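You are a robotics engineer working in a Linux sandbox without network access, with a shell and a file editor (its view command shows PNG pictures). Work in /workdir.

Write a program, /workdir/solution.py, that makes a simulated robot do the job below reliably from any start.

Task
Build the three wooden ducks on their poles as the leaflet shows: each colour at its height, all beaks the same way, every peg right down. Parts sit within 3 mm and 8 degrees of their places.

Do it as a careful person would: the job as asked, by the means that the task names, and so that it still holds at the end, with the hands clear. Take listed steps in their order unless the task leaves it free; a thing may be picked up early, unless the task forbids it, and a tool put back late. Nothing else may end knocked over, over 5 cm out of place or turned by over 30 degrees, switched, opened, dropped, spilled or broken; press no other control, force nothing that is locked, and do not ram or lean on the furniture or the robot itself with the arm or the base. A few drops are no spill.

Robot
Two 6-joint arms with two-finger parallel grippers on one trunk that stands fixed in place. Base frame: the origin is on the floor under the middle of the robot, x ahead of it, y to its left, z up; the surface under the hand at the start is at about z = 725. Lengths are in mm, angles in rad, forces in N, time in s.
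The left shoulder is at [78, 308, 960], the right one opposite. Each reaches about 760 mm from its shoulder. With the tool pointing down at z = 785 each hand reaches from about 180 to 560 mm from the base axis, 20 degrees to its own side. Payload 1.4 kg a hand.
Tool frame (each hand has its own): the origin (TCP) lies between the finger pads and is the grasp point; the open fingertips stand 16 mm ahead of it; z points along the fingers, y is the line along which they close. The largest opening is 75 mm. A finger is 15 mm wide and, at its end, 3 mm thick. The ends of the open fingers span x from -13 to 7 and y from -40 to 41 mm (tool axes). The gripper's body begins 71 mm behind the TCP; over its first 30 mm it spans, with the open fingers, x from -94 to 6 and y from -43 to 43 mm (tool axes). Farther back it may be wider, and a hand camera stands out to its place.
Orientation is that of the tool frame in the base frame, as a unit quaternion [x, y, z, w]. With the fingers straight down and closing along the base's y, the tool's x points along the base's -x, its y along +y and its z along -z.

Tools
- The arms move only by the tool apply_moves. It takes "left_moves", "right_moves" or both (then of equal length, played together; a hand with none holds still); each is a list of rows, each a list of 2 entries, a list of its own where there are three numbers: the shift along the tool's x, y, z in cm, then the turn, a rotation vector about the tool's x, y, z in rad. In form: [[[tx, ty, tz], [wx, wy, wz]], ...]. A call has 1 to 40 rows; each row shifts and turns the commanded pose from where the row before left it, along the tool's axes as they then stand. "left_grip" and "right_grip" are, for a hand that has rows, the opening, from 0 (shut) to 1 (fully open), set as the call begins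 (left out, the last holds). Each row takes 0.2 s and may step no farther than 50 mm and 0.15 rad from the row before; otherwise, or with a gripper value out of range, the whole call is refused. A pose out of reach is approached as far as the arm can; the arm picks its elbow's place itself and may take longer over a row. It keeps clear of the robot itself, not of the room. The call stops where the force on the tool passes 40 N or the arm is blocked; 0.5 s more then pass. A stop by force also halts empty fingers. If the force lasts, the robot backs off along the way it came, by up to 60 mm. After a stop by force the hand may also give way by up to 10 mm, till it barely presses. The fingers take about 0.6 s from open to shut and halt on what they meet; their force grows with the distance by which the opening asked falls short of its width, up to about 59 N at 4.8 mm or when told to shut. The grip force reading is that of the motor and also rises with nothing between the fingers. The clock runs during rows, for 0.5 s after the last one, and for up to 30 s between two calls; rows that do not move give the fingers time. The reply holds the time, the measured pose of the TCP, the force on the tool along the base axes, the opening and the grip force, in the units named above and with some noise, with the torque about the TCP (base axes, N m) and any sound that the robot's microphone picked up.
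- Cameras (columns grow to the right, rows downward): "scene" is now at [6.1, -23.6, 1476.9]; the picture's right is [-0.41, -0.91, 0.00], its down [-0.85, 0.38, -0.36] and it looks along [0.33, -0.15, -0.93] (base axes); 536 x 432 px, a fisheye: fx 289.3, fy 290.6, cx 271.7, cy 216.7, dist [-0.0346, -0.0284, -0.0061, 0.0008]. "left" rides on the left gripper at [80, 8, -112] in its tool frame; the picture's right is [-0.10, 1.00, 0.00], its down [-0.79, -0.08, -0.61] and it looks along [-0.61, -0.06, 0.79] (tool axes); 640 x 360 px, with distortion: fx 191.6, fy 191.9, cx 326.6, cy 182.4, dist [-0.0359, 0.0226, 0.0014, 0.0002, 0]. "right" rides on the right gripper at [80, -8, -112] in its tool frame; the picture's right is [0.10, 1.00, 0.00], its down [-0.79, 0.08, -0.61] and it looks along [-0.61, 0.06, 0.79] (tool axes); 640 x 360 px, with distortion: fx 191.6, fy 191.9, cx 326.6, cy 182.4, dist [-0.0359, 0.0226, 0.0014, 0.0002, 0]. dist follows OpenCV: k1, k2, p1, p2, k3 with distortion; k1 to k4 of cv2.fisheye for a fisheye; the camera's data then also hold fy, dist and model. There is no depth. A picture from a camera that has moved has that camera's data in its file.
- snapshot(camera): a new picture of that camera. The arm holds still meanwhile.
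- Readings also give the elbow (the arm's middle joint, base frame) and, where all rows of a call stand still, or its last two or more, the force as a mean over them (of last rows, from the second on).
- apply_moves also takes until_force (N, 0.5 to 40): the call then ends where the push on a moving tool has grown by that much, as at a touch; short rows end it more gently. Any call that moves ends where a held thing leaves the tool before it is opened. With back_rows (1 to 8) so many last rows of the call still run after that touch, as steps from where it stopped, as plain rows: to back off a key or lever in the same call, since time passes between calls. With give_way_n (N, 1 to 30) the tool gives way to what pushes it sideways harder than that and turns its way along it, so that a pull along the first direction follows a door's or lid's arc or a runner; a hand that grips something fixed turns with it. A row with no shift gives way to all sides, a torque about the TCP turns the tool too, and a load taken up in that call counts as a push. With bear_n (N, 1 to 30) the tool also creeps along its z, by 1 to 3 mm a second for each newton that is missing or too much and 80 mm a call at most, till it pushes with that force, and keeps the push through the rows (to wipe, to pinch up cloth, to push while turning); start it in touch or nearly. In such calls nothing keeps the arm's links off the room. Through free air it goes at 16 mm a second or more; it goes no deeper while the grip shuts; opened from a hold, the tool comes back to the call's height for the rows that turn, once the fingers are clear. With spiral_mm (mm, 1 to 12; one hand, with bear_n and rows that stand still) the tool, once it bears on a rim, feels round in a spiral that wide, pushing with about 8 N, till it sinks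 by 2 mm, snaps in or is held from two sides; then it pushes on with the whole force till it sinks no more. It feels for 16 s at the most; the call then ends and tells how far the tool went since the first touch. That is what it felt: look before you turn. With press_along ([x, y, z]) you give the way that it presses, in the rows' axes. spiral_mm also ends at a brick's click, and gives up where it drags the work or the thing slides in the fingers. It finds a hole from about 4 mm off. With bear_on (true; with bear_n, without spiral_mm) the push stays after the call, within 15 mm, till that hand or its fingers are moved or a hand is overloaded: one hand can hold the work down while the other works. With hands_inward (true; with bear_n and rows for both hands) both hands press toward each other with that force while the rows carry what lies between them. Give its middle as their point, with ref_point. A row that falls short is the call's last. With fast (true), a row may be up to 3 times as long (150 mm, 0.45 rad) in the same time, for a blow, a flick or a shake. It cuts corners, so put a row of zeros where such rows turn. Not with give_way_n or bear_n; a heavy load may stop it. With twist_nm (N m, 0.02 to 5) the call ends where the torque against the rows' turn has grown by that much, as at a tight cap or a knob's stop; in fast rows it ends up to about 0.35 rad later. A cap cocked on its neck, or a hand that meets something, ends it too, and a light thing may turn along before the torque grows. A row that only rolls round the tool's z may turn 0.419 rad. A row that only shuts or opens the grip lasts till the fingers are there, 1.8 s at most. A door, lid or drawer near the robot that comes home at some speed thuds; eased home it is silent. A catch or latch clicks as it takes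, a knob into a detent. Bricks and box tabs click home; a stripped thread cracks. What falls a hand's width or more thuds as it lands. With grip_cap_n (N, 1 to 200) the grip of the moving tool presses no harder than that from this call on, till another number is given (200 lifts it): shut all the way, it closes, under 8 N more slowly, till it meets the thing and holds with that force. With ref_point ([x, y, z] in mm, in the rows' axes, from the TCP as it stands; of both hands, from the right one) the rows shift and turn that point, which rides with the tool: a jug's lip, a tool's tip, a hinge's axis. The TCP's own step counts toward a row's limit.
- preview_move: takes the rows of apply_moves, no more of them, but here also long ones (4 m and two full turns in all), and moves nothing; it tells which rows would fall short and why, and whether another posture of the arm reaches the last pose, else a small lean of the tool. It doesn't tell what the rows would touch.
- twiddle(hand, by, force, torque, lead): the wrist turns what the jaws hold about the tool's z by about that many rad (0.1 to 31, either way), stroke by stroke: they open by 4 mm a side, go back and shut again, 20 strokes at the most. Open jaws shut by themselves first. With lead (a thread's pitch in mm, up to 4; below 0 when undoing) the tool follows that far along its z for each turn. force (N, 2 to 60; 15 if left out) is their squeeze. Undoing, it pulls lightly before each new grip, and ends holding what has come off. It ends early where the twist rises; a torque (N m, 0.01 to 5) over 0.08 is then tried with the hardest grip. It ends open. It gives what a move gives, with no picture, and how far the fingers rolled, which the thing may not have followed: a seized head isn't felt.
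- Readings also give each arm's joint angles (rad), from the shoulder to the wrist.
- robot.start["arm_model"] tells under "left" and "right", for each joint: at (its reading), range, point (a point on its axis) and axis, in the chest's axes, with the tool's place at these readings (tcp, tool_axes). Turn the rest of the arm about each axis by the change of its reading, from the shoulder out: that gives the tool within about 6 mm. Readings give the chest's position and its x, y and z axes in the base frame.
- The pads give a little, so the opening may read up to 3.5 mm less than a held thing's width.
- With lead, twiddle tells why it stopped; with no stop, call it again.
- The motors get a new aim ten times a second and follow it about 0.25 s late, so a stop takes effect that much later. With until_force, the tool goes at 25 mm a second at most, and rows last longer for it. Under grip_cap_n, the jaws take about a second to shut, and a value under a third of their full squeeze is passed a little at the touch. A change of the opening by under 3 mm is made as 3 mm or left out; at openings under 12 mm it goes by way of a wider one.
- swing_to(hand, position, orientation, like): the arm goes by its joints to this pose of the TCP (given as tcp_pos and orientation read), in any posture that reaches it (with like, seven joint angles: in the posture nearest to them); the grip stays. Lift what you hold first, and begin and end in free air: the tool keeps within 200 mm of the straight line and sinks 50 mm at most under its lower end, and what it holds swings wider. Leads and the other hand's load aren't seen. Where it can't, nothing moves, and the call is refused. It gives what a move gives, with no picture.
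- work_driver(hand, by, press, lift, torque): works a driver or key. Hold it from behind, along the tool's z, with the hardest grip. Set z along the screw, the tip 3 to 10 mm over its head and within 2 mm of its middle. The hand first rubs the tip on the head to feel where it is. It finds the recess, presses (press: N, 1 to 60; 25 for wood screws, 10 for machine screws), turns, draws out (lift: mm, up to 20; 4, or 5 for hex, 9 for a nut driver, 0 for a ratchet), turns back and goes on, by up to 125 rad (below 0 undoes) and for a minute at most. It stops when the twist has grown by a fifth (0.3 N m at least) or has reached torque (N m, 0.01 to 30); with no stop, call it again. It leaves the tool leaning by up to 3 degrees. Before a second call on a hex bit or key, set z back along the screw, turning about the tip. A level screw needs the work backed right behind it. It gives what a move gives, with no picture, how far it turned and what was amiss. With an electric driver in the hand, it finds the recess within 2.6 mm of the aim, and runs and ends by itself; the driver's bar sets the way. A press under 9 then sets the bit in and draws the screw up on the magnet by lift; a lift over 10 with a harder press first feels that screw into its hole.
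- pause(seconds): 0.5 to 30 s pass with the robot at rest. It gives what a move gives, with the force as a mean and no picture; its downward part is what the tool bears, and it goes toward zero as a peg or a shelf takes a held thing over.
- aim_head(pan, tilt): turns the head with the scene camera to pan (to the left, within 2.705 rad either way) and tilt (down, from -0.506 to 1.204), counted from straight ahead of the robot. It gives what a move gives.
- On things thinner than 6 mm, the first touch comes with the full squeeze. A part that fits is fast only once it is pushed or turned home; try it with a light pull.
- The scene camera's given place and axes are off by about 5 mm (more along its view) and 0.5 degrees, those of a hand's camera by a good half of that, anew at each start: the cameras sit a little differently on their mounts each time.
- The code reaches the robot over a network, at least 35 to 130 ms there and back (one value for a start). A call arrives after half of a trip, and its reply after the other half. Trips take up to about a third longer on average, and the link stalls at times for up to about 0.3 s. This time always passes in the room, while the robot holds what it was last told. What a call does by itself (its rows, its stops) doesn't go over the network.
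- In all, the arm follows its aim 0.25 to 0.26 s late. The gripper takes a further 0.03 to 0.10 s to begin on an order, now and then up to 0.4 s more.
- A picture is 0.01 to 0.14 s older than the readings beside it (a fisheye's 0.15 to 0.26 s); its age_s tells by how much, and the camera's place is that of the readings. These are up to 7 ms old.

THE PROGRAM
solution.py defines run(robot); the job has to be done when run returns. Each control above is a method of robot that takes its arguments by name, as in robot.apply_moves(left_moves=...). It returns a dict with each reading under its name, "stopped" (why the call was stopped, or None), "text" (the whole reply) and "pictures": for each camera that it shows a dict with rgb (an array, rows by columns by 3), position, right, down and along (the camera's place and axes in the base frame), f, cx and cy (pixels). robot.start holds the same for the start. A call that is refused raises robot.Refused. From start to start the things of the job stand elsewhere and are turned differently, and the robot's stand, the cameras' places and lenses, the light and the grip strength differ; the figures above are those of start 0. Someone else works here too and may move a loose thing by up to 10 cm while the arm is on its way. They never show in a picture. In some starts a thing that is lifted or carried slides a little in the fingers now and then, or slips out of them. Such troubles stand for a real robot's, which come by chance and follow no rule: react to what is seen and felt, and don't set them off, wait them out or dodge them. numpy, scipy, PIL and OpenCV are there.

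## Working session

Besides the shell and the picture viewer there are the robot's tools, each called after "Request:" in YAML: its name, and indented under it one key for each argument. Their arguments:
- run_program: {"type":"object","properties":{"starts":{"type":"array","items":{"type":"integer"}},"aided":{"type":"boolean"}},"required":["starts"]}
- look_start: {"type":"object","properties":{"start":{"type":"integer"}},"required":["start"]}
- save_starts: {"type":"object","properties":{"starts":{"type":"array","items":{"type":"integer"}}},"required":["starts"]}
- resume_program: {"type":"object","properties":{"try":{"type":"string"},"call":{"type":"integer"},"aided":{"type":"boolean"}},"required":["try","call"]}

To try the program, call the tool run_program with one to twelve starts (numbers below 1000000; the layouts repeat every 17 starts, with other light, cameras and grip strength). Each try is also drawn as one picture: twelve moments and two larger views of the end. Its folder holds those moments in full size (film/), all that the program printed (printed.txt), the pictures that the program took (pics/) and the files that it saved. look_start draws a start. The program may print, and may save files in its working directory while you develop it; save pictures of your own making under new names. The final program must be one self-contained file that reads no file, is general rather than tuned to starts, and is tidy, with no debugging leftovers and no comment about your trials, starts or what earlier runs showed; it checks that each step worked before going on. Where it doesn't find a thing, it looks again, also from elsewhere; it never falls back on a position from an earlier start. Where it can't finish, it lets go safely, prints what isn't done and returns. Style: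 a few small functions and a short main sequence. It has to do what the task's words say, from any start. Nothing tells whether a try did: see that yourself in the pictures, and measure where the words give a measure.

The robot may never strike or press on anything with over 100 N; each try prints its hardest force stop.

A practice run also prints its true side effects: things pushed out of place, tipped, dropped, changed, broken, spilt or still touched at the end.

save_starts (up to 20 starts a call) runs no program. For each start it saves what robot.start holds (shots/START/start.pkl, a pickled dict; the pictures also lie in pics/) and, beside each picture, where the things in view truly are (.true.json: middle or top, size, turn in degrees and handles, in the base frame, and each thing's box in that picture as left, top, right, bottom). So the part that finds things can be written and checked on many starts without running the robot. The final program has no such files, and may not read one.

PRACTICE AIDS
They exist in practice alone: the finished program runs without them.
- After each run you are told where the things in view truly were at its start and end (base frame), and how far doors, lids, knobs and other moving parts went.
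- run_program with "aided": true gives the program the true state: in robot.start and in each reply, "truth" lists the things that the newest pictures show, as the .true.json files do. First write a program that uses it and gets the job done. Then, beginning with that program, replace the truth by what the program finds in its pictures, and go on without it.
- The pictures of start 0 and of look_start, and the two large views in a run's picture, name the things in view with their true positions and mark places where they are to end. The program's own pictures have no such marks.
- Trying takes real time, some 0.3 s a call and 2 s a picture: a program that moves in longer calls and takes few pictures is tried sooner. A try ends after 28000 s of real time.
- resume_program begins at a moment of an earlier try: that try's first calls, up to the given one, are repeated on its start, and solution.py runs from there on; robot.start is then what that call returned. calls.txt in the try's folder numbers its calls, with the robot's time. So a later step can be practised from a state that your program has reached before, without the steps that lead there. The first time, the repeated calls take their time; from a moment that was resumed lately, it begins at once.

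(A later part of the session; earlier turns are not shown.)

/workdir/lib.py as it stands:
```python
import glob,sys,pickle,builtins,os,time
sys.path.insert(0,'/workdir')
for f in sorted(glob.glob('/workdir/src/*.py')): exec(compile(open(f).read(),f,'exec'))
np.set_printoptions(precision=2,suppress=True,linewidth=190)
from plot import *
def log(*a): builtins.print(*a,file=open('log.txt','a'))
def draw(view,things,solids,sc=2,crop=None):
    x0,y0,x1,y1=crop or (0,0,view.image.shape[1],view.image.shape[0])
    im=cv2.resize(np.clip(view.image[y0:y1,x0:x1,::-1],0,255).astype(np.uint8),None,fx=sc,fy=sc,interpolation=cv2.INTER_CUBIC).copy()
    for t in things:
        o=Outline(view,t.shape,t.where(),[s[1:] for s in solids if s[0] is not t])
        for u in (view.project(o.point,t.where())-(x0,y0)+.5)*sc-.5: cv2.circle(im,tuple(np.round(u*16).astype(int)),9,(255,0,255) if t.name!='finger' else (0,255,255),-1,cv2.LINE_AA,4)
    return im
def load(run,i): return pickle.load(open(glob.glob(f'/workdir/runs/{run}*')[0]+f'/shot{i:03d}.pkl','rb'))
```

```bash
cd /workdir && cat src/g_plan.py
```

```text
# ---------------------------------------------------------------- how parts are gripped and passed on

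def degrees(*limits):
    return np.radians(np.arange(*limits))


def grips(centre, closing, down, angles, depth, width, cost=0.0):
    """Tool poses in a part's frame, either way round, whose fingertips reach depth beyond a centre."""
    rows = []
    for angle, way in itertools.product(angles, (1, -1)):
        along = turn(closing, angle)[:3, :3] @ down
        pose = shift(centre + (depth - FINGERTIP) * along)
        pose[:3, :3] = np.c_[np.cross(way * closing, along), way * closing, along]
        rows.append((pose, width, cost))
    return rows


class Kind:
    """A sort of part, with its frame in its lower joint.

    peg: how deep that joint is; socket: where the next part sits on it; rests: how it may be laid down;
    skews: how far it may be rolled as it is gripped or laid down; twins: the turns that change nothing."""

    def __init__(self, shape, peg, socket, grip_rows, rests, skews=(0.0,), twins=(np.eye(4),)):
        self.shape, self.peg, self.socket, self.rests = shape, peg, shift(socket), np.array(rests)
        self.skews, self.twins = np.array(skews), np.array(twins)
        self.grips, self.widths, self.costs = (np.array(column) for column in zip(*grip_rows))

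    def skewed(self, poses):
        """The poses, each rolled about the part's long axis by each of the skews."""
        return poses[:, None] @ shift(self.shape.centre) @ turn(X, self.skews) @ shift(-self.shape.centre)

    def lowered(self, poses, level):
        """The poses, moved up or down till the part's lowest corner is at a level."""
        return shift((level - apply(poses, self.shape.corners)[..., 2].min(-1))[..., None] * Z) @ poses


def rod_kind(diameter, length, peg, grip_height, rest):
    top = length - 2 * peg
    flips = np.eye(4), shift(0, 0, top) @ turn(X, np.pi)
    rows = [(flip @ shift(0, 0, grip_height) @ leaning(yaw, lean) @ shift(0, 0, depth - FINGERTIP), diameter,
             min(abs(lean - 0.8), 1) + (7 - depth) / 20)
            for flip in flips for yaw in degrees(0, 360, 15) for depth in (7, 1.5)
            for lean in np.radians((-50, -35, 15, 25, 35, 45, 55, 65, 75))]
    twins = [flip @ quarter for flip in flips for quarter in turn(Z, degrees(0, 360, 90))]
    return Kind(rod_shape(diameter, length, peg), peg, top * Z, rows, [rest], twins=twins)


UPRIGHT, ON_LEFT, ON_RIGHT = turn(X, (0, -np.pi / 2, np.pi / 2))
BODY_GRIPS = ([row for x, z, cost in ((0, 12, 0), (0, 15, 0.1), (-16, 12, 0.3), (18, 12, 0.3))
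               for row in grips(np.array([x, 0, z]), Y, -Z, degrees(-50, 51, 10), 6, 21.8, cost)]
              + [row for way in (Y, -Y) for row in grips(np.array([21, 0, 11.65]), Z, way, degrees(-40, 41, 10), 5, 23.3)])
HEAD_GRIPS = (grips(np.array([0, 0, 10.5]), Y, -Z, degrees(-50, 51, 10), 5, 17.8)
              + grips(np.array([8.1, 0, 9]), X, -Z, degrees(-130, 131, 10), 4, 44.2, 0.2))
KINDS = {"body": Kind(BODY, POLE_PEG, NECK_HOLE, BODY_GRIPS, [UPRIGHT, ON_LEFT, ON_RIGHT], degrees(-30, 31, 15)),
         "head": Kind(HEAD, NECK_PEG, 0 * Z, HEAD_GRIPS, [UPRIGHT], degrees(-30, 31, 15)),
         "neck": rod_kind(14, 56, NECK_PEG, 21, UPRIGHT),
         **{name: rod_kind(16, length, POLE_PEG, length - 40, ON_LEFT)
            for name, length in (("short pole", 94), ("middle pole", 124), ("long pole", 154))}}
PICK_MARGIN, SKEW_MARGIN, RELEASE_MARGIN = 18.0, 30.0, 12.0
APPROACH, HOVER = 45.0, 25.0
CAMERA_SIGHT = np.array([-0.55, 0, 0.835])


def backed_off(tools, distance):
    """Tool poses drawn back from a grip: upward, as far as the fingers' planes allow."""
    closing = tools[..., :3, 1]
    return shift(distance * unit(Z - closing * closing[..., 2:] - 0.25 * tools[..., :3, 2])) @ tools


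def tool_costs(arm, tools, openings, obstacles, rise=0.0):
    """How awkward it is to have the tool at poses, to come down by rise to them and to back off; inf where it can't."""
    table = np.c_[tools.reshape(-1, 16), np.broadcast_to(openings, tools.shape[:-2]).reshape(-1)]
    _, first, back = np.unique(table.round(3) @ np.sqrt(np.arange(2, 19)), return_index=True, return_inverse=True)
    shape, tools, openings = tools.shape[:-2], table[first, :16].reshape(-1, 4, 4), table[first, 16]
    costs = np.full(len(tools), np.inf)
    for opening in np.unique(openings):
        index, balls = np.flatnonzero(openings == opening), hand_balls(arm.side, opening)
        index = index[(tools[index, 2, None, :3] @ balls[:, :3].T)[:, 0].min(1) + tools[index, 2, 3] > TABLE_Z]
        worst = np.zeros(len(index))
        for move in (lambda t: t, lambda t: backed_off(t, APPROACH), lambda t: shift(0, 0, rise) @ t)[:2 + (rise > 0)]:
            if len(index):
                joints, room = arm.joints_for(move(tools[index]))
                index, worst, joints, room = (a[room > 0.04] for a in (index, worst, joints, room))
            if len(index):
                ground, gap = obstacles.gaps(*robot_balls(arm, joints, balls))
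                worst = np.maximum(worst, 1.5 * ramp(room, 0.3, 0.04) ** 2 + 1.5 * ramp(gap, 16, 2) ** 2 + ramp(ground, 2, 0))
                index, worst = (a[(gap > 2) & (ground > 0)] for a in (index, worst))
        costs[index] = worst
    return costs[back].reshape(shape)


class Plan:
    """The ways by which a part of a kind can reach its seat: straight, or laid down and gripped anew on the way.

    stops are poses to which a held part may be taken, and values what is left to do from each."""

    def __init__(self, arms, kind, seat, obstacles):
        self.arms, self.kind, self.obstacles = arms, kind, obstacles
        self.stops = shift(0, 0, kind.peg / 2) @ seat @ kind.twins
        self.values, self.rests = np.zeros(len(kind.twins)), [None] * len(kind.twins)
        self.held = {arm: self.stop_costs(arm, kind.grips, kind.widths).min(0) + kind.costs for arm in arms}

    def stop_costs(self, arm, grip_poses, widths, first=0):
        """What is left to do, for each stop from the first on and each grip, if the held part is taken there."""
        tools, seats = self.stops[first:, None] @ grip_poses, max(len(self.kind.twins) - first, 0)
        sight = tools[:seats, :, :3, :3] @ CAMERA_SIGHT
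        at_seats = (tool_costs(arm, tools[:seats], widths + 1, self.obstacles, HOVER + self.kind.peg / 2)
                    + 0.7 * sight[..., 1] ** 2 + sight[..., 2] ** 2)
        return np.r_[at_seats, tool_costs(arm, tools[seats:], widths + 1, self.obstacles)] + self.values[first:, None]

    def pick_costs(self, arm, poses, obstacles, skews):
        """What is left to do, for each pose of a lying part, skew and grip."""
        kind, useful = self.kind, np.isfinite(self.held[arm])
        tools = kind.skewed(poses)[:, skews, None] @ kind.grips[useful]
        skew = abs(kind.skews[skews, None])
        costs = np.full(tools.shape[:2] + useful.shape, np.inf)
        costs[..., useful] = (tool_costs(arm, tools, kind.widths[useful] + PICK_MARGIN + SKEW_MARGIN * skew, obstacles)
                              + self.held[arm][useful] + 3 * skew + 2 * abs(tools[..., 2, 1]))
        return costs

    def best_pick(self, pose, obstacles):
        """The cost, arm, skew and grip of the best way to take up a part."""
        costs = np.array([self.pick_costs(arm, pose[None], obstacles, slice(None))[0] for arm in self.arms])
        arm, skew, grip = np.unravel_index(costs.argmin(), costs.shape)
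        return costs.min(), self.arms[arm], skew, grip

    def extend(self, rests):
        """Adds the best of these resting poses as stops on the way."""
        kind, first = self.kind, len(self.stops)
        values = 1.5 + np.min([self.pick_costs(arm, rests, self.obstacles, kind.skews == 0).min((1, 2))
                               for arm in self.arms], 0)
        best = [k for k in np.argsort(values)[:7000 // len(kind.grips)] if np.isfinite(values[k])]
        if best:
            self.stops = np.vstack([self.stops, *kind.lowered(kind.skewed(rests[best]), FELT_Z + 2)])
            self.values = np.r_[self.values, (values[best, None] + abs(kind.skews)).reshape(-1)]
            self.rests += [rests[k] for k in best for _ in kind.skews]
            for arm in self.arms:
                self.held[arm] = np.minimum(self.held[arm], self.stop_costs(arm, kind.grips, kind.widths, first).min(0) + kind.costs)


def free_rests(kind, board, obstacles, rng):
    """Random resting poses on the front of the felt, with room round them."""
    count = 70000 // len(kind.grips)
    places = shift(rng.uniform((-130, -380, 0), (0, 380, 0), (count, 3))) @ turn(Z, rng.uniform(-np.pi, np.pi, count))
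    poses = board @ places @ kind.rests[rng.integers(len(kind.rests), size=count)] @ shift(-kind.shape.centre)
    poses = kind.lowered(poses, FELT_Z)
    balls = shape_balls(kind.shape, np.eye(4))
    middles = apply(poses, balls[:, :3])
    inside = (abs(apply(inverse(board), middles)[..., :2]) < (125, 385)).all((1, 2))
    return poses[inside & (obstacles.gaps(middles, balls[:, 3])[1] > 18)]


def lookouts(arm, point, other_eye, obstacles, screens, rng, count=3000):
    """Postures, best first, from which an arm's camera sees a point from another side than another eye does."""
    bearing, pitch, distance = rng.uniform((-2.4, 0.1, 160), (2.4, 0.6, 330), (count, 3)).T
    sight = np.c_[np.cos(bearing) * np.cos(pitch), np.sin(bearing) * np.cos(pitch), -np.sin(pitch)]
    aside, eyes = rng.uniform(-0.8, 0.8, count), point - sight * distance[:, None]
    tools = leaning(bearing + aside, rng.uniform(1.1, 1.35, count) - pitch)
    tools = shift(eyes - tools[:, :3, :3] @ arm.camera.pose[:3, 3]) @ tools
    joints, room = arm.joints_for(tools)
    costs = 2 * (sight @ unit(point - other_eye)) ** 2 + distance / 150 + aside ** 2 / 2 + pitch / 2
    order = [k for k in np.argsort(costs) if room[k] > 0.1 and tools[k, 0, 3] > 200]
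    for k in order[:500]:
        line = point - sight[k] * np.arange(30, distance[k], 10)[:, None]
        if (screens.gaps(line, 5)[1] > 0
                and min(obstacles.gaps(*robot_balls(arm, joints[k], hand_balls(arm.side, arm.width)))) > 25):
            yield joints[k]


def find_route(arm, goal, balls, obstacles, rng):
    """Postures from the arm's own to a goal, with straight legs between them that keep clear of everything."""
    ends = np.array([arm.joints, goal])
    end_balls, radii = robot_balls(arm, ends, balls)
    end_gaps = np.minimum(*obstacles.gaps(end_balls, radii))

    @functools.lru_cache(None)
    def clear(a, b):
        leg = np.linspace(nodes[a], nodes[b], 2 + int(abs(nodes[a] - nodes[b]).max() / 0.03))
        middles = robot_balls(arm, leg, balls)[0]
        away = np.linalg.norm(middles[:, None] - end_balls, axis=-1).max(-1)
        return (np.minimum(*obstacles.gaps(middles, radii)) > np.minimum(25, (end_gaps - 2 + 0.15 * away).min(1))).all()

    nodes, near = list(ends), ([0], [1])
    for spread in (0, 0.1, 0.25, 0.5):
        for end, numbers in zip(ends, near):
            pose = tool_pose(arm.side, end)
            inward = unit((shoulder(arm.side) - pose[:3, 3]) * (1, 1, 0))
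            for up, back in ((40, 0), (90, 0), (150, 0), (220, 0), (20, 70), (80, 70), (160, 70), (80, 150), (200, 150)):
                joints, room = solve_joints(arm.side, shift(up * Z + back * inward) @ pose)
                joints = joints + rng.normal(0, spread, 6)
                if room > -0.3 and tool_pose(arm.side, joints)[0, 3] > 180:
                    numbers.append(len(nodes))
                    nodes.append(np.clip(joints, JOINT_LOW + 0.05, JOINT_HIGH - 0.05))
        routes = sorted(([0, a, b, 1] for a in near[0] for b in near[1]),
                        key=lambda r: np.linalg.norm(np.diff([nodes[k] for k in r], axis=0), axis=1).sum())
        for _, a, b, _ in routes:
            if clear(0, a) and clear(b, 1) and clear(a, b):
                return [nodes[k] for k in dict.fromkeys((0, a, b, 1))][1:]
    raise NoWay(f"the {arm.name} arm finds no clear way")
```

```bash
cd /workdir && cat src/h_work.py exp.py sol_build.py
```

```text
# ---------------------------------------------------------------- handling the parts

SQUEEZE = 30
IN_GRIP = shift(0, 0, FINGERTIP - 6)


def note(*words):
    pass


class Part(Thing):
    def __init__(self, name, kind, pose):
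        super().__init__(name, kind.shape, pose)
        self.kind, self.seat = kind, None

    def depth_bias(self, camera):
        return 0.04 if self.parent is camera.parent else 0.008


class Bench:
    """The robot's two arms and all that it knows about the things before it."""

    def __init__(self, robot):
        self.robot, self.belief, self.rng = robot, Belief(), np.random.default_rng(0)
        self.arms = [Arm(robot, self.belief, "left", 1), Arm(robot, self.belief, "right", -1)]
        self.felt, self.stand, self.racks, self.parts = None, None, [], []

    def things(self):
        return [self.stand] + self.racks + self.parts

    def obstacles(self, *without, balls=None):
        return Obstacles(self.felt.where(), [t for t in self.things() if t not in without], balls)

    def other(self, arm):
        return self.arms[arm is self.arms[0]]

    def carried(self, arm, opening=0):
        """Balls, in the tool's frame, that cover a hand and what it holds."""
        return np.vstack([hand_balls(arm.side, max(arm.width, opening))] + [shape_balls(p.shape, p.pose) for p in self.held(arm)])

    def blockers(self):
        return ([(t, t.shape, t.where(), -0.05) for t in self.things()]
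                + [(t, t.shape, t.where(), 1.0) for arm in self.arms for t in arm.fingers + [arm.palm]])

    def look(self, arm, fingers=False):
        """Takes a picture with an arm's camera, learns from it and gives the scores of the things that it shows."""
        view, fixed = arm.photograph(), [self.felt, self.stand] + self.racks
        link = self.belief.seen_from(arm.camera, self.felt)[1]
        if np.diag(link @ self.belief.cov @ link.T)[3:].max() > 0.012 ** 2:
            self.belief.absorb(view, arm.camera, fixed, self.blockers, by_felt=True)
        self.view = view
        return self.belief.absorb(view, arm.camera, fixed + self.parts + arm.fingers * fingers, self.blockers)

    def held(self, arm):
        return [part for part in self.parts if part.parent is arm]

    def travel(self, arm, joints, opening=None):
        """Takes an arm to a posture by a clear way, and the other arm out of the way first."""
        other = self.other(arm)
        if abs(other.joints - other.parking).max() > 0.2:
            self.follow_route(other, other.parking)
        self.follow_route(arm, joints, opening)

    def follow_route(self, arm, joints, opening=None):
        other, held = self.other(arm), self.held(arm)
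        obstacles = self.obstacles(*held, balls=robot_balls(other, other.joints, self.carried(other)))
        route = find_route(arm, joints, self.carried(arm, opening or 0), obstacles, self.rng)
        if not arm.aim_known:
            arm.swing(arm.joints)
        arm.play([q for q in route for _ in range(2)], opening)
        arm.lead = None
        for part in held:
            self.belief.loosen(part, [0.4, 0.05, 0.4, 0.002, 0.02, 0.002], inverse(part.pose) @ IN_GRIP)

    def post_lookout(self, arm, point, tools, *seen):
        """Brings the other arm's camera where it sees a point, clear of an arm that works at these tool poses."""
        other = self.other(arm)
        middles, radii = robot_balls(arm, arm.joints_for(np.array(tools))[0], self.carried(arm, arm.width + RELEASE_MARGIN))
        obstacles = self.obstacles(balls=(middles.reshape(-1, 3), np.tile(radii, len(tools))))
        screens = self.obstacles(*seen, balls=(middles[0], radii))
        eye = (tools[0] @ arm.camera.pose)[:3, 3]
        for joints in itertools.islice(lookouts(other, point, eye, obstacles, screens, self.rng), 4):
            with contextlib.suppress(NoWay):
                self.follow_route(other, joints)
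                note("  lookout", other.camera.where()[:3, 3] - point, "own", eye - point)
                return [other, arm]
        note("  NO LOOKOUT")
        return [arm]

    def reach(self, arm, pose, opening=None):
        self.travel(arm, arm.joints_for(pose)[0], opening)

    def pick(self, arm, part, skew, grip):
        """Grips a part and lifts it."""
        kind = part.kind
        relative, width = kind.skewed(np.eye(4)[None])[0, skew] @ kind.grips[grip], kind.widths[grip]

        def target(distance):
            return backed_off(part.where() @ relative, distance)

        self.reach(arm, target(APPROACH), width + PICK_MARGIN + SKEW_MARGIN * abs(kind.skews[skew]))
        self.look(arm)
        back = (target(25) - target(0))[:3, 3]
        arm.stroke(target(20), back)
        self.look(arm)
        for attempt in range(3):
            arm.stroke(target(0), back, 0.8)
            self.look(arm)
            miss = step_between(target(0) @ IN_GRIP, arm.where() @ IN_GRIP)
            note("  grasp miss", miss[:3], np.degrees(miss[3:]))
            if np.linalg.norm(miss[:3]) < 2.0 + attempt / 2:
                break
        self.belief.hang(part, arm)
        arm.grip(0, grip_cap_n=SQUEEZE)
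        arm.play([arm.aim] * 2)
        note("  width", arm.width, width)
        if not -4.5 < arm.width - width < 2.5:
            raise Mishap(f"the fingers did not close on the {part.name}")
        part.pose = squared_up(part.pose, kind, grip)
        self.belief.loosen(part, np.array([0.6, 0.3, 0.6, 0.012, 0.03, 0.012]) * (1 + 6 * abs(kind.skews[skew])),
                           inverse(part.pose) @ IN_GRIP)
        if len(kind.twins) > 1:
            self.belief.loosen(part, [0, 0, 0, 0, 0, 0.04])
        self.look(arm)
        arm.glide(backed_off(arm.where(), APPROACH))

    def put_down(self, arm, part, stop, rest):
        """Lays the held part down, so that it comes to lie in a resting pose."""
        self.reach(arm, backed_off(stop @ inverse(part.pose), APPROACH))
        self.look(arm)
        arm.stroke(shift(0, 0, 10) @ stop @ inverse(part.pose), 20 * Z)
        self.look(arm)
        arm.carry_on((FELT_Z - 1.5 - apply(part.where(), part.shape.corners)[:, 2].min()) * Z)
        self.look(arm)
        note("  lowest", apply(part.where(), part.shape.corners)[:, 2].min())
        part.pose, part.parent = shift((part.where() - stop)[:3, 3] * (1, 1, 0)) @ rest, None
        self.belief.reset(part, [3, 3, 3, 0.05, 0.05, 0.05])
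        self.let_go(arm)

    def let_go(self, arm):
        arm.grip(arm.width + RELEASE_MARGIN)
        arm.glide(backed_off(arm.where(), APPROACH))

    def insert(self, arm, part, base, seat):
        """Sets the held part into its seat on a base."""
        peg = part.kind.peg

        def place():
            """The seat, turned halfway from how its base stands to how the leaflet has it."""
            pose = base.where() @ seat
            return pose @ turn(step_between(pose, self.stand.where() @ turn(Z, np.pi / 2))[3:] / 2)

        def target(gap):
            return shift(0, 0, peg + gap) @ place() @ inverse(part.pose)

        def offset():
            """From the place where the peg meets the hole to the part."""
            return (part.where() - base.where() @ seat)[:3, 3] - peg * Z

        def twist():
            return np.degrees(step_between(base.where() @ seat, part.where())[3:])

        def look():
            for eye in eyes:
                self.look(eye)

        self.reach(arm, target(HOVER))
        eyes = self.post_lookout(arm, place()[:3, 3], [target(3), target(-peg), target(45), backed_off(target(-peg), APPROACH)], part, base)
        look()
        arm.stroke(target(12), 20 * Z)
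        look()
        for attempt in range(10):
            arm.stroke(target(2.5), 20 * Z, 0.8)
            self.settle(base)
            look()
            note("  hover", offset(), twist())
            if np.hypot(*offset()[:2]) > 0.6 + 0.1 * attempt:
                continue
            arm.carry_on(-(offset()[2] + 7) * Z)
            self.shake(base)
            look()
            note("  peck", offset(), twist())
            if offset()[2] < -2.5:
                break
        else:
            raise Mishap(f"the {part.name} does not go in")
        arm.carry_on(-(offset()[2] + peg + 1) * Z)
        self.shake(base)
        look()
        note("  seat", offset(), twist(), arm.force)
        self.belief.hang(part, base)
        part.seat = seat
        self.settle(part)
        self.belief.loosen(part, [0, 0, 2, 0, 0, 0.03])
        self.let_go(arm)
        look()
        note("  after", offset(), twist())
        self.settle(part)

    def chain(self, thing):
        """A set part and the parts under it."""
        return [] if thing is self.stand else [thing] + self.chain(thing.parent)

    def shake(self, thing):
        """Allows for the play of the joints under a push."""
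        for part in self.chain(thing):
            self.belief.loosen(part, [0.15, 0.15, 0.1, 0.015, 0.015, 0.02])
        self.belief.loosen(self.stand, [0.1, 0.1, 0, 0, 0, 0.0005])

    def settle(self, thing):
        """Left alone, the parts stand upright on their shoulders; only their turn in the holes stays."""
        for part in self.chain(thing):
            part.pose = part.seat @ turn(Z, np.clip(heading(inverse(part.seat) @ part.pose), -0.07, 0.07))
            self.belief.reset(part, [0.2, 0.2, 0.2, 0.003, 0.003, 0.02])


def squared_up(pose, kind, grip):
    """A part's pose in the tool's frame, once the closing fingers have turned it flat and pushed it to the middle."""
    closing, middle = kind.grips[grip][:3, 1], apply(kind.grips[grip] @ IN_GRIP, 0 * X)
    if len(kind.twins) > 1:
        closing, middle = unit(pose[1, :3] * (1, 1, 0)), middle * Z
    middle_now = apply(pose, middle)
    squaring = Rotation.align_vectors([Y], [pose[:3, :3] @ closing])[0].as_rotvec()
    return shift(middle_now * (1, 0, 1)) @ turn(squaring) @ shift(-middle_now) @ pose
import lib
from lib import *
D=np.radians
lib.note=log
class Rec:
    def __init__(s,r): s.r=r;s.start=r.start;s.Refused=r.Refused;s.last=dict(r.start);s.n=0;s.calls=0;s.truth=None
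    def __getattr__(s,k):
        def f(**kw):
            o=getattr(s.r,k)(**kw);s.calls+=1
            if o.get('stopped'): log('STOP',k,o['stopped'])
            if k=='snapshot':
                c=kw['camera'];p=dict(o['pictures'][c]);p['read']={k:v for k,v in s.last.items() if k not in('pictures','text')};p['cam']=c;p['truth']=s.truth=o.get('truth')
                pickle.dump(p,open(f'shot{s.n:03d}.pkl','wb'));s.n+=1
            else: s.last.update(o)
            return o
        return f
def pose_from(t,K): return shift(t['centre'])@turn(Z,D(t['yaw']+180))@(ON_LEFT if t['tilt']>80 else UPRIGHT)@shift(-K.shape.centre)
class W(Bench):
    def __init__(s,robot):
        super().__init__(robot);s.L,s.R=s.arms;s.watch=[];s.rec=[]
        for a in s.arms: a.swing(a.joints);a.play([a.parking])
        robot.aim_head(pan=0,tilt=1.1);robot.snapshot(camera='scene');tr=robot.truth
        c=[t for t in tr if 'long pole' in t['name']][0]['centre'];x,y=c[0]+100,c[1]+340
        s.felt=Thing('felt',FELT,shift(x,y,734));s.stand=Thing('stand',STAND,shift(x+10,y,734));s.belief.reset(s.stand,[1,1,.2,.001,.001,.005])
        s.racks=[Thing('rack',RACK,shift(x+dx,y-280,734)) for dx in(-100,-25)]
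        for t in tr:
            n=t['name'];k=n if 'pole' in n else n.split()[-1]
            if k not in KINDS: continue
            p=Part(n,KINDS[k],pose_from(t,KINDS[k]));s.belief.reset(p,[1,1,.5,.003,.003,.02] if not t['tilt'] else [2,2,2,.2,.2,.1]);s.parts.append(p)
        for a in s.arms[::-1]:
            for x,y,z,yaw,lean in((330,330,1000,-20,10),(380,150,960,-70,25),(330,200,950,40,5),(330,60,930,-15,35),(450,300,950,-100,20)):
                s.reach(a,shift(x,y*a.side,z)@leaning(D(yaw)*a.side,D(lean)));s.look(a,True)
    def look(s,a,fingers=False):
        b=a.where();sc=super().look(a,fingers)
        log('    shot',s.robot.n-1,a.name[0],a.where()[:3,3]-b[:3,3],' '.join('%s %.2f'%(t.name[:8],k) for t,k in sc.items() if t in s.watch or t is s.felt or t is s.stand))
        s.rec.append(dict(i=s.robot.n-1,arm=a.name,cam=a.camera.where(),things=[(t.name,t.where(),t.parent and t.parent.name,sc.get(t)) for t in s.things()],fingers=[(k,f.where()) for x in s.arms for k,f in zip((-1,1),x.fingers)],palms=[x.where() for x in s.arms]));pickle.dump(s.rec,open('rec.pkl','wb'))
        cv2.imwrite(f'o{s.robot.n-1:03d}.jpg',draw(s.view,list(sc),s.blockers()),[1,92]);return sc
    def bring(s,cand,base,seat):
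        kind=cand[0].kind
        for trial in range(5):
            ob=s.obstacles(*(cand if len(cand)==1 else []));P=Plan(s.arms,kind,base.where()@seat,ob)
            for lev in range(3):
                (c,arm,sk,g),p=min([(P.best_pick(p.where(),s.obstacles(p)),p) for p in cand],key=lambda b:b[0][0])
                if c<2+2*lev or lev==2: break
                P.extend(free_rests(kind,s.felt.pose,ob,s.rng))
            if not np.isfinite(c): raise Mishap('no plan')
            T=p.where()@kind.grips[g];log('PICK',p.name,arm.name,'cost %.1f lev'%c,lev,'skew',kind.skews[sk],'w',kind.widths[g],'z',T[:3,2],'call',s.robot.calls);s.watch=[p,base];cand=[p]
            s.pick(arm,p,sk,g)
            P.obstacles=s.obstacles(p);G=inverse(p.pose)[None];n=len(kind.twins);w=kind.widths[g]
            costs=P.stop_costs(arm,G,w)[:,0]
            k=costs.argmin();log('TO',k,'cost %.1f'%costs[k],P.stops[k][:3,3],'z',(P.stops[k]@G[0])[:3,2],'call',s.robot.calls)
            if not np.isfinite(costs[k]): raise Mishap('no stop')
            if k<n:
                s.belief.hang(p,arm,inverse(kind.twins[k]));s.insert(arm,p,base,seat);return p
            s.put_down(arm,p,P.stops[k],P.rests[k])
DUCKS=(('yellow','long pole',0),('red','short pole',97.2),('blue','middle pole',-97.2))
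def build(w,ducks=DUCKS,steps=range(4)):
    top={}
    for step in steps:
        for col,pole,y in ducks:
            k=(pole,'body','neck','head')[step];K=KINDS[k];b=top.get(col,w.stand)
            seat=b.kind.socket if step else shift(0,y,30)@turn(Z,np.pi/2)
            cand=[p for p in w.parts if p.kind is K and p.seat is None and (k!='body' or col in p.name)]
            p=top[col]=w.bring(cand,b,seat);M=p.where();c=apply(M,p.shape.centre);tr=sorted(w.robot.truth or [],key=lambda t:np.linalg.norm(c-t['centre']))[:1]
            log('  ->',p.name,c,'yaw %.1f'%np.degrees(heading(M)),[(t['centre'],t['yaw'],t['tilt']) for t in tr])
    return top
import sys;sys.path.insert(0,'/workdir')
from exp import *
def run(robot):
    w=W(Rec(robot));w.top=build(w)
    for a in w.arms: w.travel(a,a.parking)
```

Request:
run_program:
  starts: [13,5,16]
  aided: true

```text
start 13: the program crashed; ended at 213 s after 130 calls; force stops 0; side effects: sotdae pole0 is still touched; picture: runs/018_start13/film.png
truly, at the start (base frame, mm): short pole middle [450.0, -245.0, 783.0], turned -90.0 degrees; red duck body middle [500.0, 269.0, 750.0], turned -90.0 degrees; duck neck middle [469.0, -95.0, 762.0], turned -143.0 degrees; duck head middle [517.0, 439.0, 743.0], turned -171.0 degrees; long pole middle [450.0, -305.0, 813.0], turned -90.0 degrees; yellow duck body middle [560.0, 269.0, 750.0], turned -90.0 degrees; duck neck middle [562.0, -269.0, 762.0], turned 6.0 degrees; duck head middle [449.0, 394.0, 743.0], turned -23.0 degrees; middle pole middle [450.0, -185.0, 798.0], turned -90.0 degrees; blue duck body middle [414.0, 137.0, 750.0], turned -81.0 degrees; duck neck middle [574.0, -237.0, 762.0], turned -77.0 degrees; duck head middle [442.0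, 317.0, 743.0], turned -136.0 degrees; walnut stand middle [560.0, 35.0, 749.0], turned -90.0 degrees; duck kit board middle [550.0, 35.0, 736.0], turned -90.0 degrees
truly, at the end (base frame, mm): short pole middle [559.0, 132.0, 810.0], turned -88.0 degrees; red duck body middle [500.0, 269.0, 750.0], turned -90.0 degrees; duck neck middle [469.0, -95.0, 762.0], turned -143.0 degrees; duck head middle [517.0, 439.0, 743.0], turned -171.0 degrees; long pole middle [559.0, 35.0, 829.0], turned -89.0 degrees; yellow duck body middle [560.0, 269.0, 750.0], turned -90.0 degrees; duck neck middle [562.0, -269.0, 762.0], turned 6.0 degrees; duck head middle [449.0, 394.0, 743.0], turned -23.0 degrees; middle pole middle [450.0, -185.0, 798.0], turned -90.0 degrees; blue duck body middle [414.0, 137.0, 750.0], turned -81.0 degrees; duck neck middle [574.0, -237.0, 762.0], turned -77.0 degrees; duck head middle [442.0, 317.0, 743.0], turned -136.0 degrees; walnut stand middle [559.0, 35.0, 749.0], turned -90.0 degrees; duck kit board middle [550.0, 35.0, 736.0], turned -90.0 degrees; wooden ducks leaflet middle [812.0, 292.0, 858.0], turned -91.0 degrees
truly, parts that move: ginger sweet carton back flap turns from 0 (shut) to 108 (open) degrees: 106 at the start, 106 to 106 on the way, 106 at the end
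Traceback (most recent call last):
  File "solution.py", line 4, in run
    w=W(Rec(robot));w.top=build(w)
                          ~~~~~^^^
  File "/workdir/exp.py", line 64, in build
    p=top[col]=w.bring(cand,b,seat);M=p.where();c=apply(M,p.shape.centre);tr=sorted(w.robot.truth or [],key=lambda t:np.linalg.norm(c-t['centre']))[:1]
               ~~~~~~~^^^^^^^^^^^^^
  File "/workdir/exp.py", line 54, in bring
    s.belief.hang(p,arm,inverse(kind.twins[k]));s.insert(arm,p,base,seat);return p
                                                ~~~~~~~~^^^^^^^^^^^^^^^^^
  File "/workdir/src/h_work.py", line 187, in insert
    raise Mishap(f"the {part.name} does not go in")
lib.Mishap: the short pole does not go in

start 5: the program crashed; ended at 240 s after 148 calls; force stops 0; side effects: sotdae pole0 is still touched; picture: runs/018_start5/film.png
truly, at the start (base frame, mm): short pole middle [350.0, -245.0, 783.0], turned -90.0 degrees; red duck body middle [474.0, 271.0, 750.0], turned -127.0 degrees; duck neck middle [293.0, -103.0, 753.0], turned 77.0 degrees; duck head middle [394.0, 413.0, 743.0], turned 144.0 degrees; long pole middle [350.0, -305.0, 813.0], turned -90.0 degrees; yellow duck body middle [338.0, 148.0, 750.0], turned -42.0 degrees; duck neck middle [315.0, -333.0, 762.0], turned -79.0 degrees; duck head middle [460.0, 439.0, 743.0], turned -160.0 degrees; middle pole middle [350.0, -185.0, 798.0], turned -90.0 degrees; blue duck body middle [323.0, 288.0, 750.0], turned 16.0 degrees; duck neck middle [478.0, -386.0, 753.0], turned -39.0 degrees; duck head middle [333.0, 429.0, 743.0], turned -81.0 degrees; walnut stand middle [460.0, 35.0, 749.0], turned -90.0 degrees; duck kit board middle [450.0, 35.0, 736.0], turned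 -90.0 degrees
truly, at the end (base frame, mm): short pole middle [460.0, 133.0, 813.0], turned 179.0 degrees; red duck body middle [475.0, 271.0, 750.0], turned -127.0 degrees; duck neck middle [293.0, -103.0, 753.0], turned 77.0 degrees; duck head middle [394.0, 413.0, 743.0], turned 144.0 degrees; long pole middle [460.0, 35.0, 829.0], turned -92.0 degrees; yellow duck body middle [338.0, 148.0, 750.0], turned -42.0 degrees; duck neck middle [315.0, -333.0, 762.0], turned -79.0 degrees; duck head middle [460.0, 439.0, 743.0], turned -160.0 degrees; blue duck body middle [323.0, 288.0, 750.0], turned 16.0 degrees; duck neck middle [478.0, -386.0, 753.0], turned -39.0 degrees; duck head middle [333.0, 429.0, 743.0], turned -81.0 degrees; walnut stand middle [460.0, 35.0, 749.0], turned -90.0 degrees; duck kit board middle [450.0, 35.0, 736.0], turned -90.0 degrees; wooden ducks leaflet middle [736.0, 337.0, 858.0], turned -89.0 degrees
truly, parts that move: ginger sweet carton left flap turns from 0 (shut) to 108 (open) degrees: 100 at the start, 100 to 100 on the way, 100 at the end; ginger sweet carton back flap turns from 0 (shut) to 108 (open) degrees: 106 at the start, 106 to 106 on the way, 106 at the end
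Traceback (most recent call last):
  File "solution.py", line 4, in run
    w=W(Rec(robot));w.top=build(w)
                          ~~~~~^^^
  File "/workdir/exp.py", line 64, in build
    p=top[col]=w.bring(cand,b,seat);M=p.where();c=apply(M,p.shape.centre);tr=sorted(w.robot.truth or [],key=lambda t:np.linalg.norm(c-t['centre']))[:1]
               ~~~~~~~^^^^^^^^^^^^^
  File "/workdir/exp.py", line 54, in bring
    s.belief.hang(p,arm,inverse(kind.twins[k]));s.insert(arm,p,base,seat);return p
                                                ~~~~~~~~^^^^^^^^^^^^^^^^^
  File "/workdir/src/h_work.py", line 187, in insert
    raise Mishap(f"the {part.name} does not go in")
lib.Mishap: the short pole does not go in

start 16: the program crashed; ended at 190 s after 115 calls; force stops 0; side effects: sotdae pole0 is still touched; picture: runs/018_start16/film.png
truly, at the start (base frame, mm): short pole middle [400.0, -345.0, 783.0], turned -90.0 degrees; red duck body middle [357.0, 38.0, 750.0], turned 179.0 degrees; duck neck middle [514.0, -252.0, 762.0], turned 18.0 degrees; duck head middle [424.0, 333.0, 743.0], turned -167.0 degrees; long pole middle [400.0, -405.0, 813.0], turned -90.0 degrees; yellow duck body middle [517.0, 274.0, 750.0], turned -125.0 degrees; duck neck middle [471.0, -482.0, 753.0], turned 161.0 degrees; duck head middle [364.0, 229.0, 743.0], turned 12.0 degrees; middle pole middle [400.0, -285.0, 798.0], turned -90.0 degrees; blue duck body middle [375.0, 128.0, 750.0], turned -45.0 degrees; duck neck middle [570.0, -429.0, 762.0], turned 25.0 degrees; duck head middle [465.0, 182.0, 743.0], turned 112.0 degrees; walnut stand middle [510.0, -65.0, 749.0], turned -90.0 degrees; duck kit board middle [500.0, -65.0, 736.0], turned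 -90.0 degrees
truly, at the end (base frame, mm): short pole middle [510.0, 34.0, 811.0], turned -92.0 degrees; red duck body middle [357.0, 38.0, 750.0], turned 179.0 degrees; duck neck middle [514.0, -252.0, 762.0], turned 18.0 degrees; duck head middle [424.0, 333.0, 743.0], turned -167.0 degrees; long pole middle [501.0, -70.0, 829.0], turned -86.0 degrees; yellow duck body middle [517.0, 274.0, 750.0], turned -125.0 degrees; duck neck middle [471.0, -482.0, 753.0], turned 161.0 degrees; duck head middle [364.0, 229.0, 743.0], turned 12.0 degrees; blue duck body middle [375.0, 128.0, 750.0], turned -45.0 degrees; duck neck middle [570.0, -429.0, 762.0], turned 25.0 degrees; duck head middle [465.0, 182.0, 743.0], turned 112.0 degrees; walnut stand middle [501.0, -70.0, 749.0], turned -86.0 degrees; duck kit board middle [500.0, -65.0, 736.0], turned -90.0 degrees; wooden ducks leaflet middle [806.0, 106.0, 858.0], turned -90.0 degrees
truly, parts that move: ginger sweet carton back flap turns from 0 (shut) to 108 (open) degrees: 106 at the start, 106 to 106 on the way, 106 at the end
Traceback (most recent call last):
  File "solution.py", line 4, in run
    w=W(Rec(robot));w.top=build(w)
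                          ~~~~~^^^
  File "/workdir/exp.py", line 64, in build
    p=top[col]=w.bring(cand,b,seat);M=p.where();c=apply(M,p.shape.centre);tr=sorted(w.robot.truth or [],key=lambda t:np.linalg.norm(c-t['centre']))[:1]
               ~~~~~~~^^^^^^^^^^^^^
  File "/workdir/exp.py", line 54, in bring
    s.belief.hang(p,arm,inverse(kind.twins[k]));s.insert(arm,p,base,seat);return p
                                                ~~~~~~~~^^^^^^^^^^^^^^^^^
  File "/workdir/src/h_work.py", line 187, in insert
    raise Mishap(f"the {part.name} does not go in")
lib.Mishap: the short pole does not go in
```

```bash
cd /workdir && cat lg.sh; ls runs | tail -4; for r in 018_start13 018_start5; do echo $r; cut -c1-150 runs/$r/log.txt | grep -v "^    shot" | head -50; done
```

```text
#!/bin/bash
# lg.sh run [grep -v pattern]
grep -v "${2:-shot\|width\|grasp}" /workdir/runs/$1*/log.txt | sed 's/  */ /g; s/\[ /[/g' | cut -c1-${3:-125}
017_start8
018_start13
018_start16
018_start5
018_start13
PICK long pole right cost 0.1 lev 0 skew 0.0 w 16 z [ 0.71 -0.01 -0.71] call 27
  grasp miss [ 0.49 -0.01  1.05] [ 0.38 -0.24  0.05]
  width 14.8 16
TO 0 cost 0.0 [559.91  34.94 770.21] z [ 0.71 -0.   -0.7 ] call 38
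  lookout [ 46.83 203.28  42.33] own [-140.56   -6.67  151.31]
  hover [ 0.22 -0.91  0.47] [-0.08 -0.06 -0.36]
  hover [ 0.06 -1.33  1.57] [ 0.07  0.25 -0.08]
  hover [-0.08  0.45  0.03] [ 0.17 -0.06  0.09]
  peck [ 1.67  0.52 -1.42] [-0.31  0.03 -0.1 ]
  hover [-1.47 -0.88  1.85] [0.29 0.25 0.08]
  hover [-0.27 -0.09  1.07] [-0.14  0.05  0.08]
  peck [ 1.09  0.66 -3.12] [-0.35 -0.17  0.07]
  seat [ 1.2   0.54 -9.56] [-0.48 -0.21  0.06] [ 0.8 -0.1  1.5]
  after [  0.27   0.06 -10.68] [-0.02  0.    0.79]
  -> long pole [559.66  34.67 829.08] yaw 90.8 [([560.0, 35.0, 829.0], -90.0, 0)]
PICK short pole right cost 0.2 lev 0 skew 0.0 w 16 z [ 0.79  0.21 -0.57] call 73
  grasp miss [ 0.58 -1.05 -1.05] [ 0.39 -0.21  0.14]
  width 14.8 16
TO 0 cost 0.1 [559.74 131.89 770.11] z [ 0.8   0.22 -0.56] call 84
  lookout [ 14.89 200.77  68.76] own [-136.49  -45.6    66.76]
  hover [-1.93  0.32  1.76] [0.11 0.41 0.16]
  hover [ 0.67 -0.56  2.65] [ 0.15  0.03 -0.17]
  hover [0.34 1.51 2.69] [-0.01 -0.02 -0.02]
  hover [-0.35  0.44  3.47] [-0.23 -0.19  0.14]
  peck [ 0.41  1.36 -0.75] [-0.66 -0.35 -0.05]
  hover [ 0.68 -1.24  2.37] [-0.15 -0.06 -0.09]
  hover [-0.64 -0.51  1.79] [0.21 0.43 0.23]
  peck [-0.28  0.31 -0.95] [-0.1   0.15  0.07]
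  hover [ 1.79 -0.6   0.57] [-0.17  0.03 -0.44]
  hover [-1.44  1.47  3.13] [ 0.1  -0.37 -0.02]
  hover [-0.9  -1.46  1.43] [0.11 0.4  0.15]
  hover [0.15 0.7  4.49] [ 0.21 -0.19  0.02]
  peck [ 0.17  1.03 -0.15] [ 0.04 -0.22  0.07]
018_start5
PICK long pole right cost 0.1 lev 0 skew 0.0 w 16 z [ 0.71 -0.01 -0.71] call 27
  grasp miss [0.02 0.15 0.55] [-0.28 -0.06 -0.09]
  width 15.0 16
TO 0 cost 0.0 [459.79  35.02 770.15] z [ 0.71 -0.02 -0.71] call 38
  lookout [ 50.3  190.48  45.27] own [-142.66   -5.52  157.93]
  hover [-0.85 -0.17  2.59] [0.07 0.11 0.42]
  hover [ 0.41 -0.52  2.3 ] [-0.03  0.07  0.01]
  peck [ 0.58  1.06 -1.24] [-0.18  0.05  0.02]
  hover [-0.54 -0.75  2.6 ] [-0.21  0.11 -0.3 ]
  hover [ 0.48 -0.86  1.16] [ 0.06 -0.01  0.04]
  hover [-0.9   1.03  4.09] [ 0.18 -0.14 -0.01]
  hover [ 1.02 -0.22  2.71] [-0.27  0.04 -0.1 ]
  peck [ 0.53  0.34 -0.78] [-0.39 -0.08 -0.03]
  hover [-0.53 -1.39  2.12] [ 0.27  0.02 -0.05]
  hover [0.07 0.86 2.25] [-0.01 -0.19  0.08]
  peck [ 1.12  1.42 -0.59] [-0.36 -0.15 -0.03]
  hover [ 0.3  -0.64  2.13] [-0.08  0.13 -0.3 ]
  peck [ 0.74  0.4  -3.07] [-0.37  0.07 -0.26]
  seat [  0.92   0.64 -10.93] [-0.42  0.11 -0.33] [0.3 0.7 4.4]
  after [  0.05   0.17 -11.43] [ 0.07 -0.03 -0.73]
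  -> long pole [459.15  35.13 828.8 ] yaw 89.3 [([460.0, 35.0, 829.0], -92.0, 0)]
PICK short pole right cost 0.1 lev 0 skew 0.0 w 16 z [ 0.    0.71 -0.71] call 91
  grasp miss [-0.57 -0.3   0.09] [0.08 0.2  0.05]
  width 15.0 16
TO 3 cost 0.1 [459.33 132.35 769.83] z [ 0.7  -0.01 -0.71] call 102
  lookout [ 58.02 192.42  37.48] own [-142.31   -5.15   99.36]
  hover [0.41 0.44 4.08] [-0.16 -0.11 -0.16]
  hover [-0.45 -0.61 -0.77] [ 0.13  0.08 -0.02]
  hover [ 1.13 -0.32  4.17] [-0.09 -0.1  -0.22]
  hover [0.05 0.92 2.05] [-0.05 -0.09 -0.06]
  hover [-0.26 -0.29  2.69] [ 0.22 -0.02 -0.04]
  peck [ 0.68  0.29 -1.17] [-0.29  0.15 -0.15]
  hover [ 1.31 -3.11  0.29] [-0.34  0.69 -0.2 ]
  hover [0.82 0.84 5.5 ] [ 0.16 -0.45 -0.1 ]
  peck [ 0.69  0.57 -0.8 ] [-0.08 -0.26 -0.28]
  hover [-1.37  1.52  1.73] [-0.05 -0.23 -0.08]
  hover [-0.23 -1.31  0.44] [ 0.08  0.27 -0.03]
  peck [ 0.36 -0.48 -1.08] [-0.16  0.01  0.07]
  hover [-0.55  1.46  2.85] [ 0.09 -0.14  0.05]
```

```bash
cd /workdir && ls old runs; grep -l spiral -r old *.py runs/*/calls.txt runs/*/*.py 2>/dev/null; grep -h spiral runs/*/calls.txt | cut -c1-260 | head -20
```

```text
old:
kin0.py
mean_006_start17_left.npy
mean_006_start17_right.npy
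mean_006_start8_left.npy
mean_006_start8_right.npy
mont.py
t1.py
t10.py
t11.py
t12.py
t2.py
t4.py
t9.py

runs:
002_start1
003_start0
004_start0
005_start0
006_start17
006_start8
007_start12
007_start2
008_start12
008_start2
009_start0
010_start0
011_start0
011_start5
012_start0
013_start8
014_start8
015_start13
015_start8
016_start8
017_start8
018_start13
018_start16
018_start5
```

```bash
cd /workdir && ls runs/018_start13 | head -8; cut -c1-130 runs/018_start13/log.txt | sed -n '/PICK short/,$p' | head -60; sed -n '100,112p' runs/018_start13/calls.txt | cut -c1-300
```

```text
calls.txt
film
film.png
log.txt
o001.jpg
o002.jpg
o003.jpg
o004.jpg
PICK short pole right cost 0.2 lev 0 skew 0.0 w 16 z [ 0.79  0.21 -0.57] call 73
    shot 37 r [-0.7   1.81  0.1 ] felt 0.82 stand 0.86 short po 0.92
    shot 38 r [-0.23 -1.31  0.55] felt 0.93 stand 0.84 short po 0.91
    shot 39 r [-0.17 -0.38  0.06] felt 0.87 stand 0.87 short po 0.86
  grasp miss [ 0.58 -1.05 -1.05] [ 0.39 -0.21  0.14]
  width 14.8 16
    shot 40 r [0.05 0.57 0.03] felt 0.95 stand 0.88 short po 0.89
TO 0 cost 0.1 [559.74 131.89 770.11] z [ 0.8   0.22 -0.56] call 84
  lookout [ 14.89 200.77  68.76] own [-136.49  -45.6    66.76]
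    shot 41 l [ 0.4   0.18 -1.76] felt 0.99 stand 0.83 short po 0.69
    shot 42 r [-1.66  1.41 -0.07] felt 0.95 stand 0.83 short po 0.88
    shot 43 l [ 0.05  0.02 -0.03] felt 0.99 stand 0.86 short po 0.41
    shot 44 r [ 0.4  -1.88 -0.38] felt 0.86 stand 0.86 short po 0.87
    shot 45 l [ 0.03  0.04 -0.  ] felt 0.99 stand 0.82 short po 0.61
    shot 46 r [ 0.11 -0.05 -0.33] felt 0.65 stand 0.81 short po 0.84
  hover [-1.93  0.32  1.76] [0.11 0.41 0.16]
    shot 47 l [0.04 0.05 0.  ] felt 0.98 stand 0.83 short po 0.59
    shot 48 r [-0.03 -0.07 -0.14] felt 0.72 stand 0.68 short po 0.82
  hover [ 0.67 -0.56  2.65] [ 0.15  0.03 -0.17]
    shot 49 l [ 0.03  0.03 -0.  ] felt 0.97 stand 0.82 short po 0.54
    shot 50 r [ 0.05 -0.08 -0.03] felt 0.73 stand 0.73 short po 0.81
  hover [0.34 1.51 2.69] [-0.01 -0.02 -0.02]
    shot 51 l [0.03 0.02 0.  ] felt 0.96 stand 0.84 short po 0.55
    shot 52 r [ 0.11 -0.45 -0.11] felt 0.69 stand 0.73 short po 0.83
  hover [-0.35  0.44  3.47] [-0.23 -0.19  0.14]
    shot 53 l [ 0.02  0.   -0.  ] felt 0.96 stand 0.84 short po 0.62
    shot 54 r [ 0.47 -0.73  0.11] felt 0.59 stand 0.82 short po 0.87
  peck [ 0.41  1.36 -0.75] [-0.66 -0.35 -0.05]
    shot 55 l [0.02 0.01 0.  ] felt 0.94 stand 0.67 short po 0.59
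    shot 56 r [ 0.23 -0.59 -0.34] felt 0.67 stand 0.74 short po 0.82
  hover [ 0.68 -1.24  2.37] [-0.15 -0.06 -0.09]
    shot 57 l [ 0.02 -0.   -0.  ] felt 0.94 stand 0.69 short po 0.62
    shot 58 r [ 0.42 -0.81 -0.26] felt 0.63 stand 0.69 short po 0.83
  hover [-0.64 -0.51  1.79] [0.21 0.43 0.23]
    shot 59 l [ 0.02 -0.01 -0.  ] felt 0.95 stand 0.73 short po 0.67
    shot 60 r [ 0.32 -0.16  0.18] felt 0.59 stand 0.80 short po 0.86
  peck [-0.28  0.31 -0.95] [-0.1   0.15  0.07]
    shot 61 l [ 0.02 -0.   -0.  ] felt 0.92 stand 0.63 short po 0.69
    shot 62 r [ 0.15 -0.09 -0.15] felt 0.57 stand 0.75 short po 0.83
  hover [ 1.79 -0.6   0.57] [-0.17  0.03 -0.44]
    shot 63 l [ 0.02 -0.   -0.01] felt 0.91 stand 0.62 short po 0.66
    shot 64 r [ 0.28 -0.03  0.26] felt 0.70 stand 0.62 short po 0.81
  hover [-1.44  1.47  3.13] [ 0.1  -0.37 -0.02]
    shot 65 l [ 0.01 -0.01 -0.01] felt 0.91 stand 0.68 short po 0.60
    shot 66 r [ 0.18 -0.54 -0.13] felt 0.61 stand 0.72 short po 0.80
  hover [-0.9  -1.46  1.43] [0.11 0.4  0.15]
    shot 67 l [ 0.01 -0.01 -0.01] felt 0.90 stand 0.68 short po 0.55
    shot 68 r [ 0.05 -0.4  -0.57] felt 0.71 stand 0.60 short po 0.82
  hover [0.15 0.7  4.49] [ 0.21 -0.19  0.02]
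    shot 69 l [ 0.01 -0.01 -0.01] felt 0.90 stand 0.66 short po 0.64
    shot 70 r [ 0.19 -0.47 -0.1 ] felt 0.61 stand 0.82 short po 0.85
  peck [ 0.17  1.03 -0.15] [ 0.04 -0.22  0.07]
100 173.5 s snapshot
101 177.2 s apply_moves
102 177.3 s snapshot
103 177.9 s snapshot
104 179.8 s apply_moves
105 179.9 s snapshot
106 180.5 s snapshot
107 184.3 s apply_moves
108 184.4 s snapshot
109 185.2 s snapshot
110 189.0 s apply_moves
111 189.1 s snapshot
112 189.8 s snapshot
```

```bash
cd /workdir && grep -il "spiral\|first touch\|bear" runs/*/*.txt; for r in 003_start0 004_start0 005_start0 009_start0 010_start0 011_start0 012_start0; do echo == $r; ls runs/$r | grep -v "jpg\|pkl" | tr '\n' ' '; head -c 500 runs/$r/printed.txt; done
```

```text
== 003_start0
calls.txt film film.png pics printed.txt solution.py /workdir/runs/003_start0 ['.link', 'solution.py', 'printed.txt', 'pics'] 3.13.15 (main, Aug  5 2026, 12:25:43) [GCC 15.3.0] 2
True
['Refused', 'start']
time_s: 1.4
left_tcp_pos: [288.0, 428.0, 982.5]
left_orientation: [-0.003, 1.0, 0.008, 0.0]
left_ft_force: [0.0, 0.1, -0.6]
left_ft_torque: [-0.05, 0.0, 0.01]
left_width: 75.1
left_grasp_force: 0.2
left_joint angles: [-0.435, 0.101, 0.0, 1.709, 1.325, 1.585, -0.429]
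left_elbow: [102.0, 320.0, 1223.2]
right_tcp_pos: [372.3, -270.4, 959.8]
right_or== 004_start0
calls.txt film film.png pics printed.txt solution.py  left pos [398.5 251.7 901.9] err [-1.5  1.7  1.9] rot [-0.26 -0.17 -0.51] dq [-0.006 -0.012  0.006  0.002 -0.01  -0.013] F [0.9, 0.9, 1.8] w 75.1 0.0
hold left pos [398.5 251.5 901.9] err [-1.5  1.5  1.9] rot [-0.35 -0.17 -0.64] dq [-0.006 -0.012  0.006  0.002 -0.01  -0.015] F [-1.1, 1.2, 1.3] w 75.1 0.0
hold left pos [398.5 251.5 901.9] err [-1.5  1.5  1.9] rot [-0.35 -0.17 -0.64] dq [-0.006 -0.012  0.006  0.002 -0.01  -0.015] F [-1.6, 1.8, 0.7] w 75.1 0.1
hold left pos [398.5 251.4 901.8] err== 005_start0
calls.txt film film.png pics printed.txt solution.py  right pos [ 430.8 -160.   937.5] err [0.8 0.  7.5] rot [ 0.7  -0.51  0.01] dq [-0.006 -0.014 -0.01   0.009 -0.011 -0.002] F [-2.6, -3.3, 0.0] w 0.0 43.9
 right pos [ 435.8 -159.3  773.1] err [0.8 0.7 8.1] rot [ 0.85 -0.73 -0.2 ] dq [-0.003 -0.027  0.009  0.002 -0.009  0.002] F [-1.1, 0.4, 2.4] w 0.0 44.1
 right pos [ 450.9 -159.6  768.5] err [-39.1   0.4   3.5] rot [-1.06  7.83  0.74] dq [ 0.02  -0.026  0.02   0.145 -0.024  0.014] F [-11.2, -1.5, 6.5] w 0.0 44.4
[{'name': 'duck kit board', 'cen== 009_start0
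calls.txt film film.png log.txt pics printed.txt solution.py == 010_start0
calls.txt film film.png log.txt pics printed.txt solution.py == 011_start0
calls.txt film film.png log.txt pics printed.txt solution.py Traceback (most recent call last):
  File "<frozen runpy>", line 203, in _run_module_as_main
  File "<frozen runpy>", line 88, in _run_code
  File "solution.py", line 36, in run
    a.play([q+s*v for v in prof]+[q]);E.append((a.q-q)*1e3);Pp.append(a.pose[:3,3]-tool_pose(-1,q)[:3,3])
    ~~~~~~^^^^^^^^^^^^^^^^^^^^^^^^^^^
  File "solution.py", line 15, in play
    q0=s.q;s.read(s.r.apply== 012_start0
calls.txt film film.png log.txt pics printed.txt solution.py 
```

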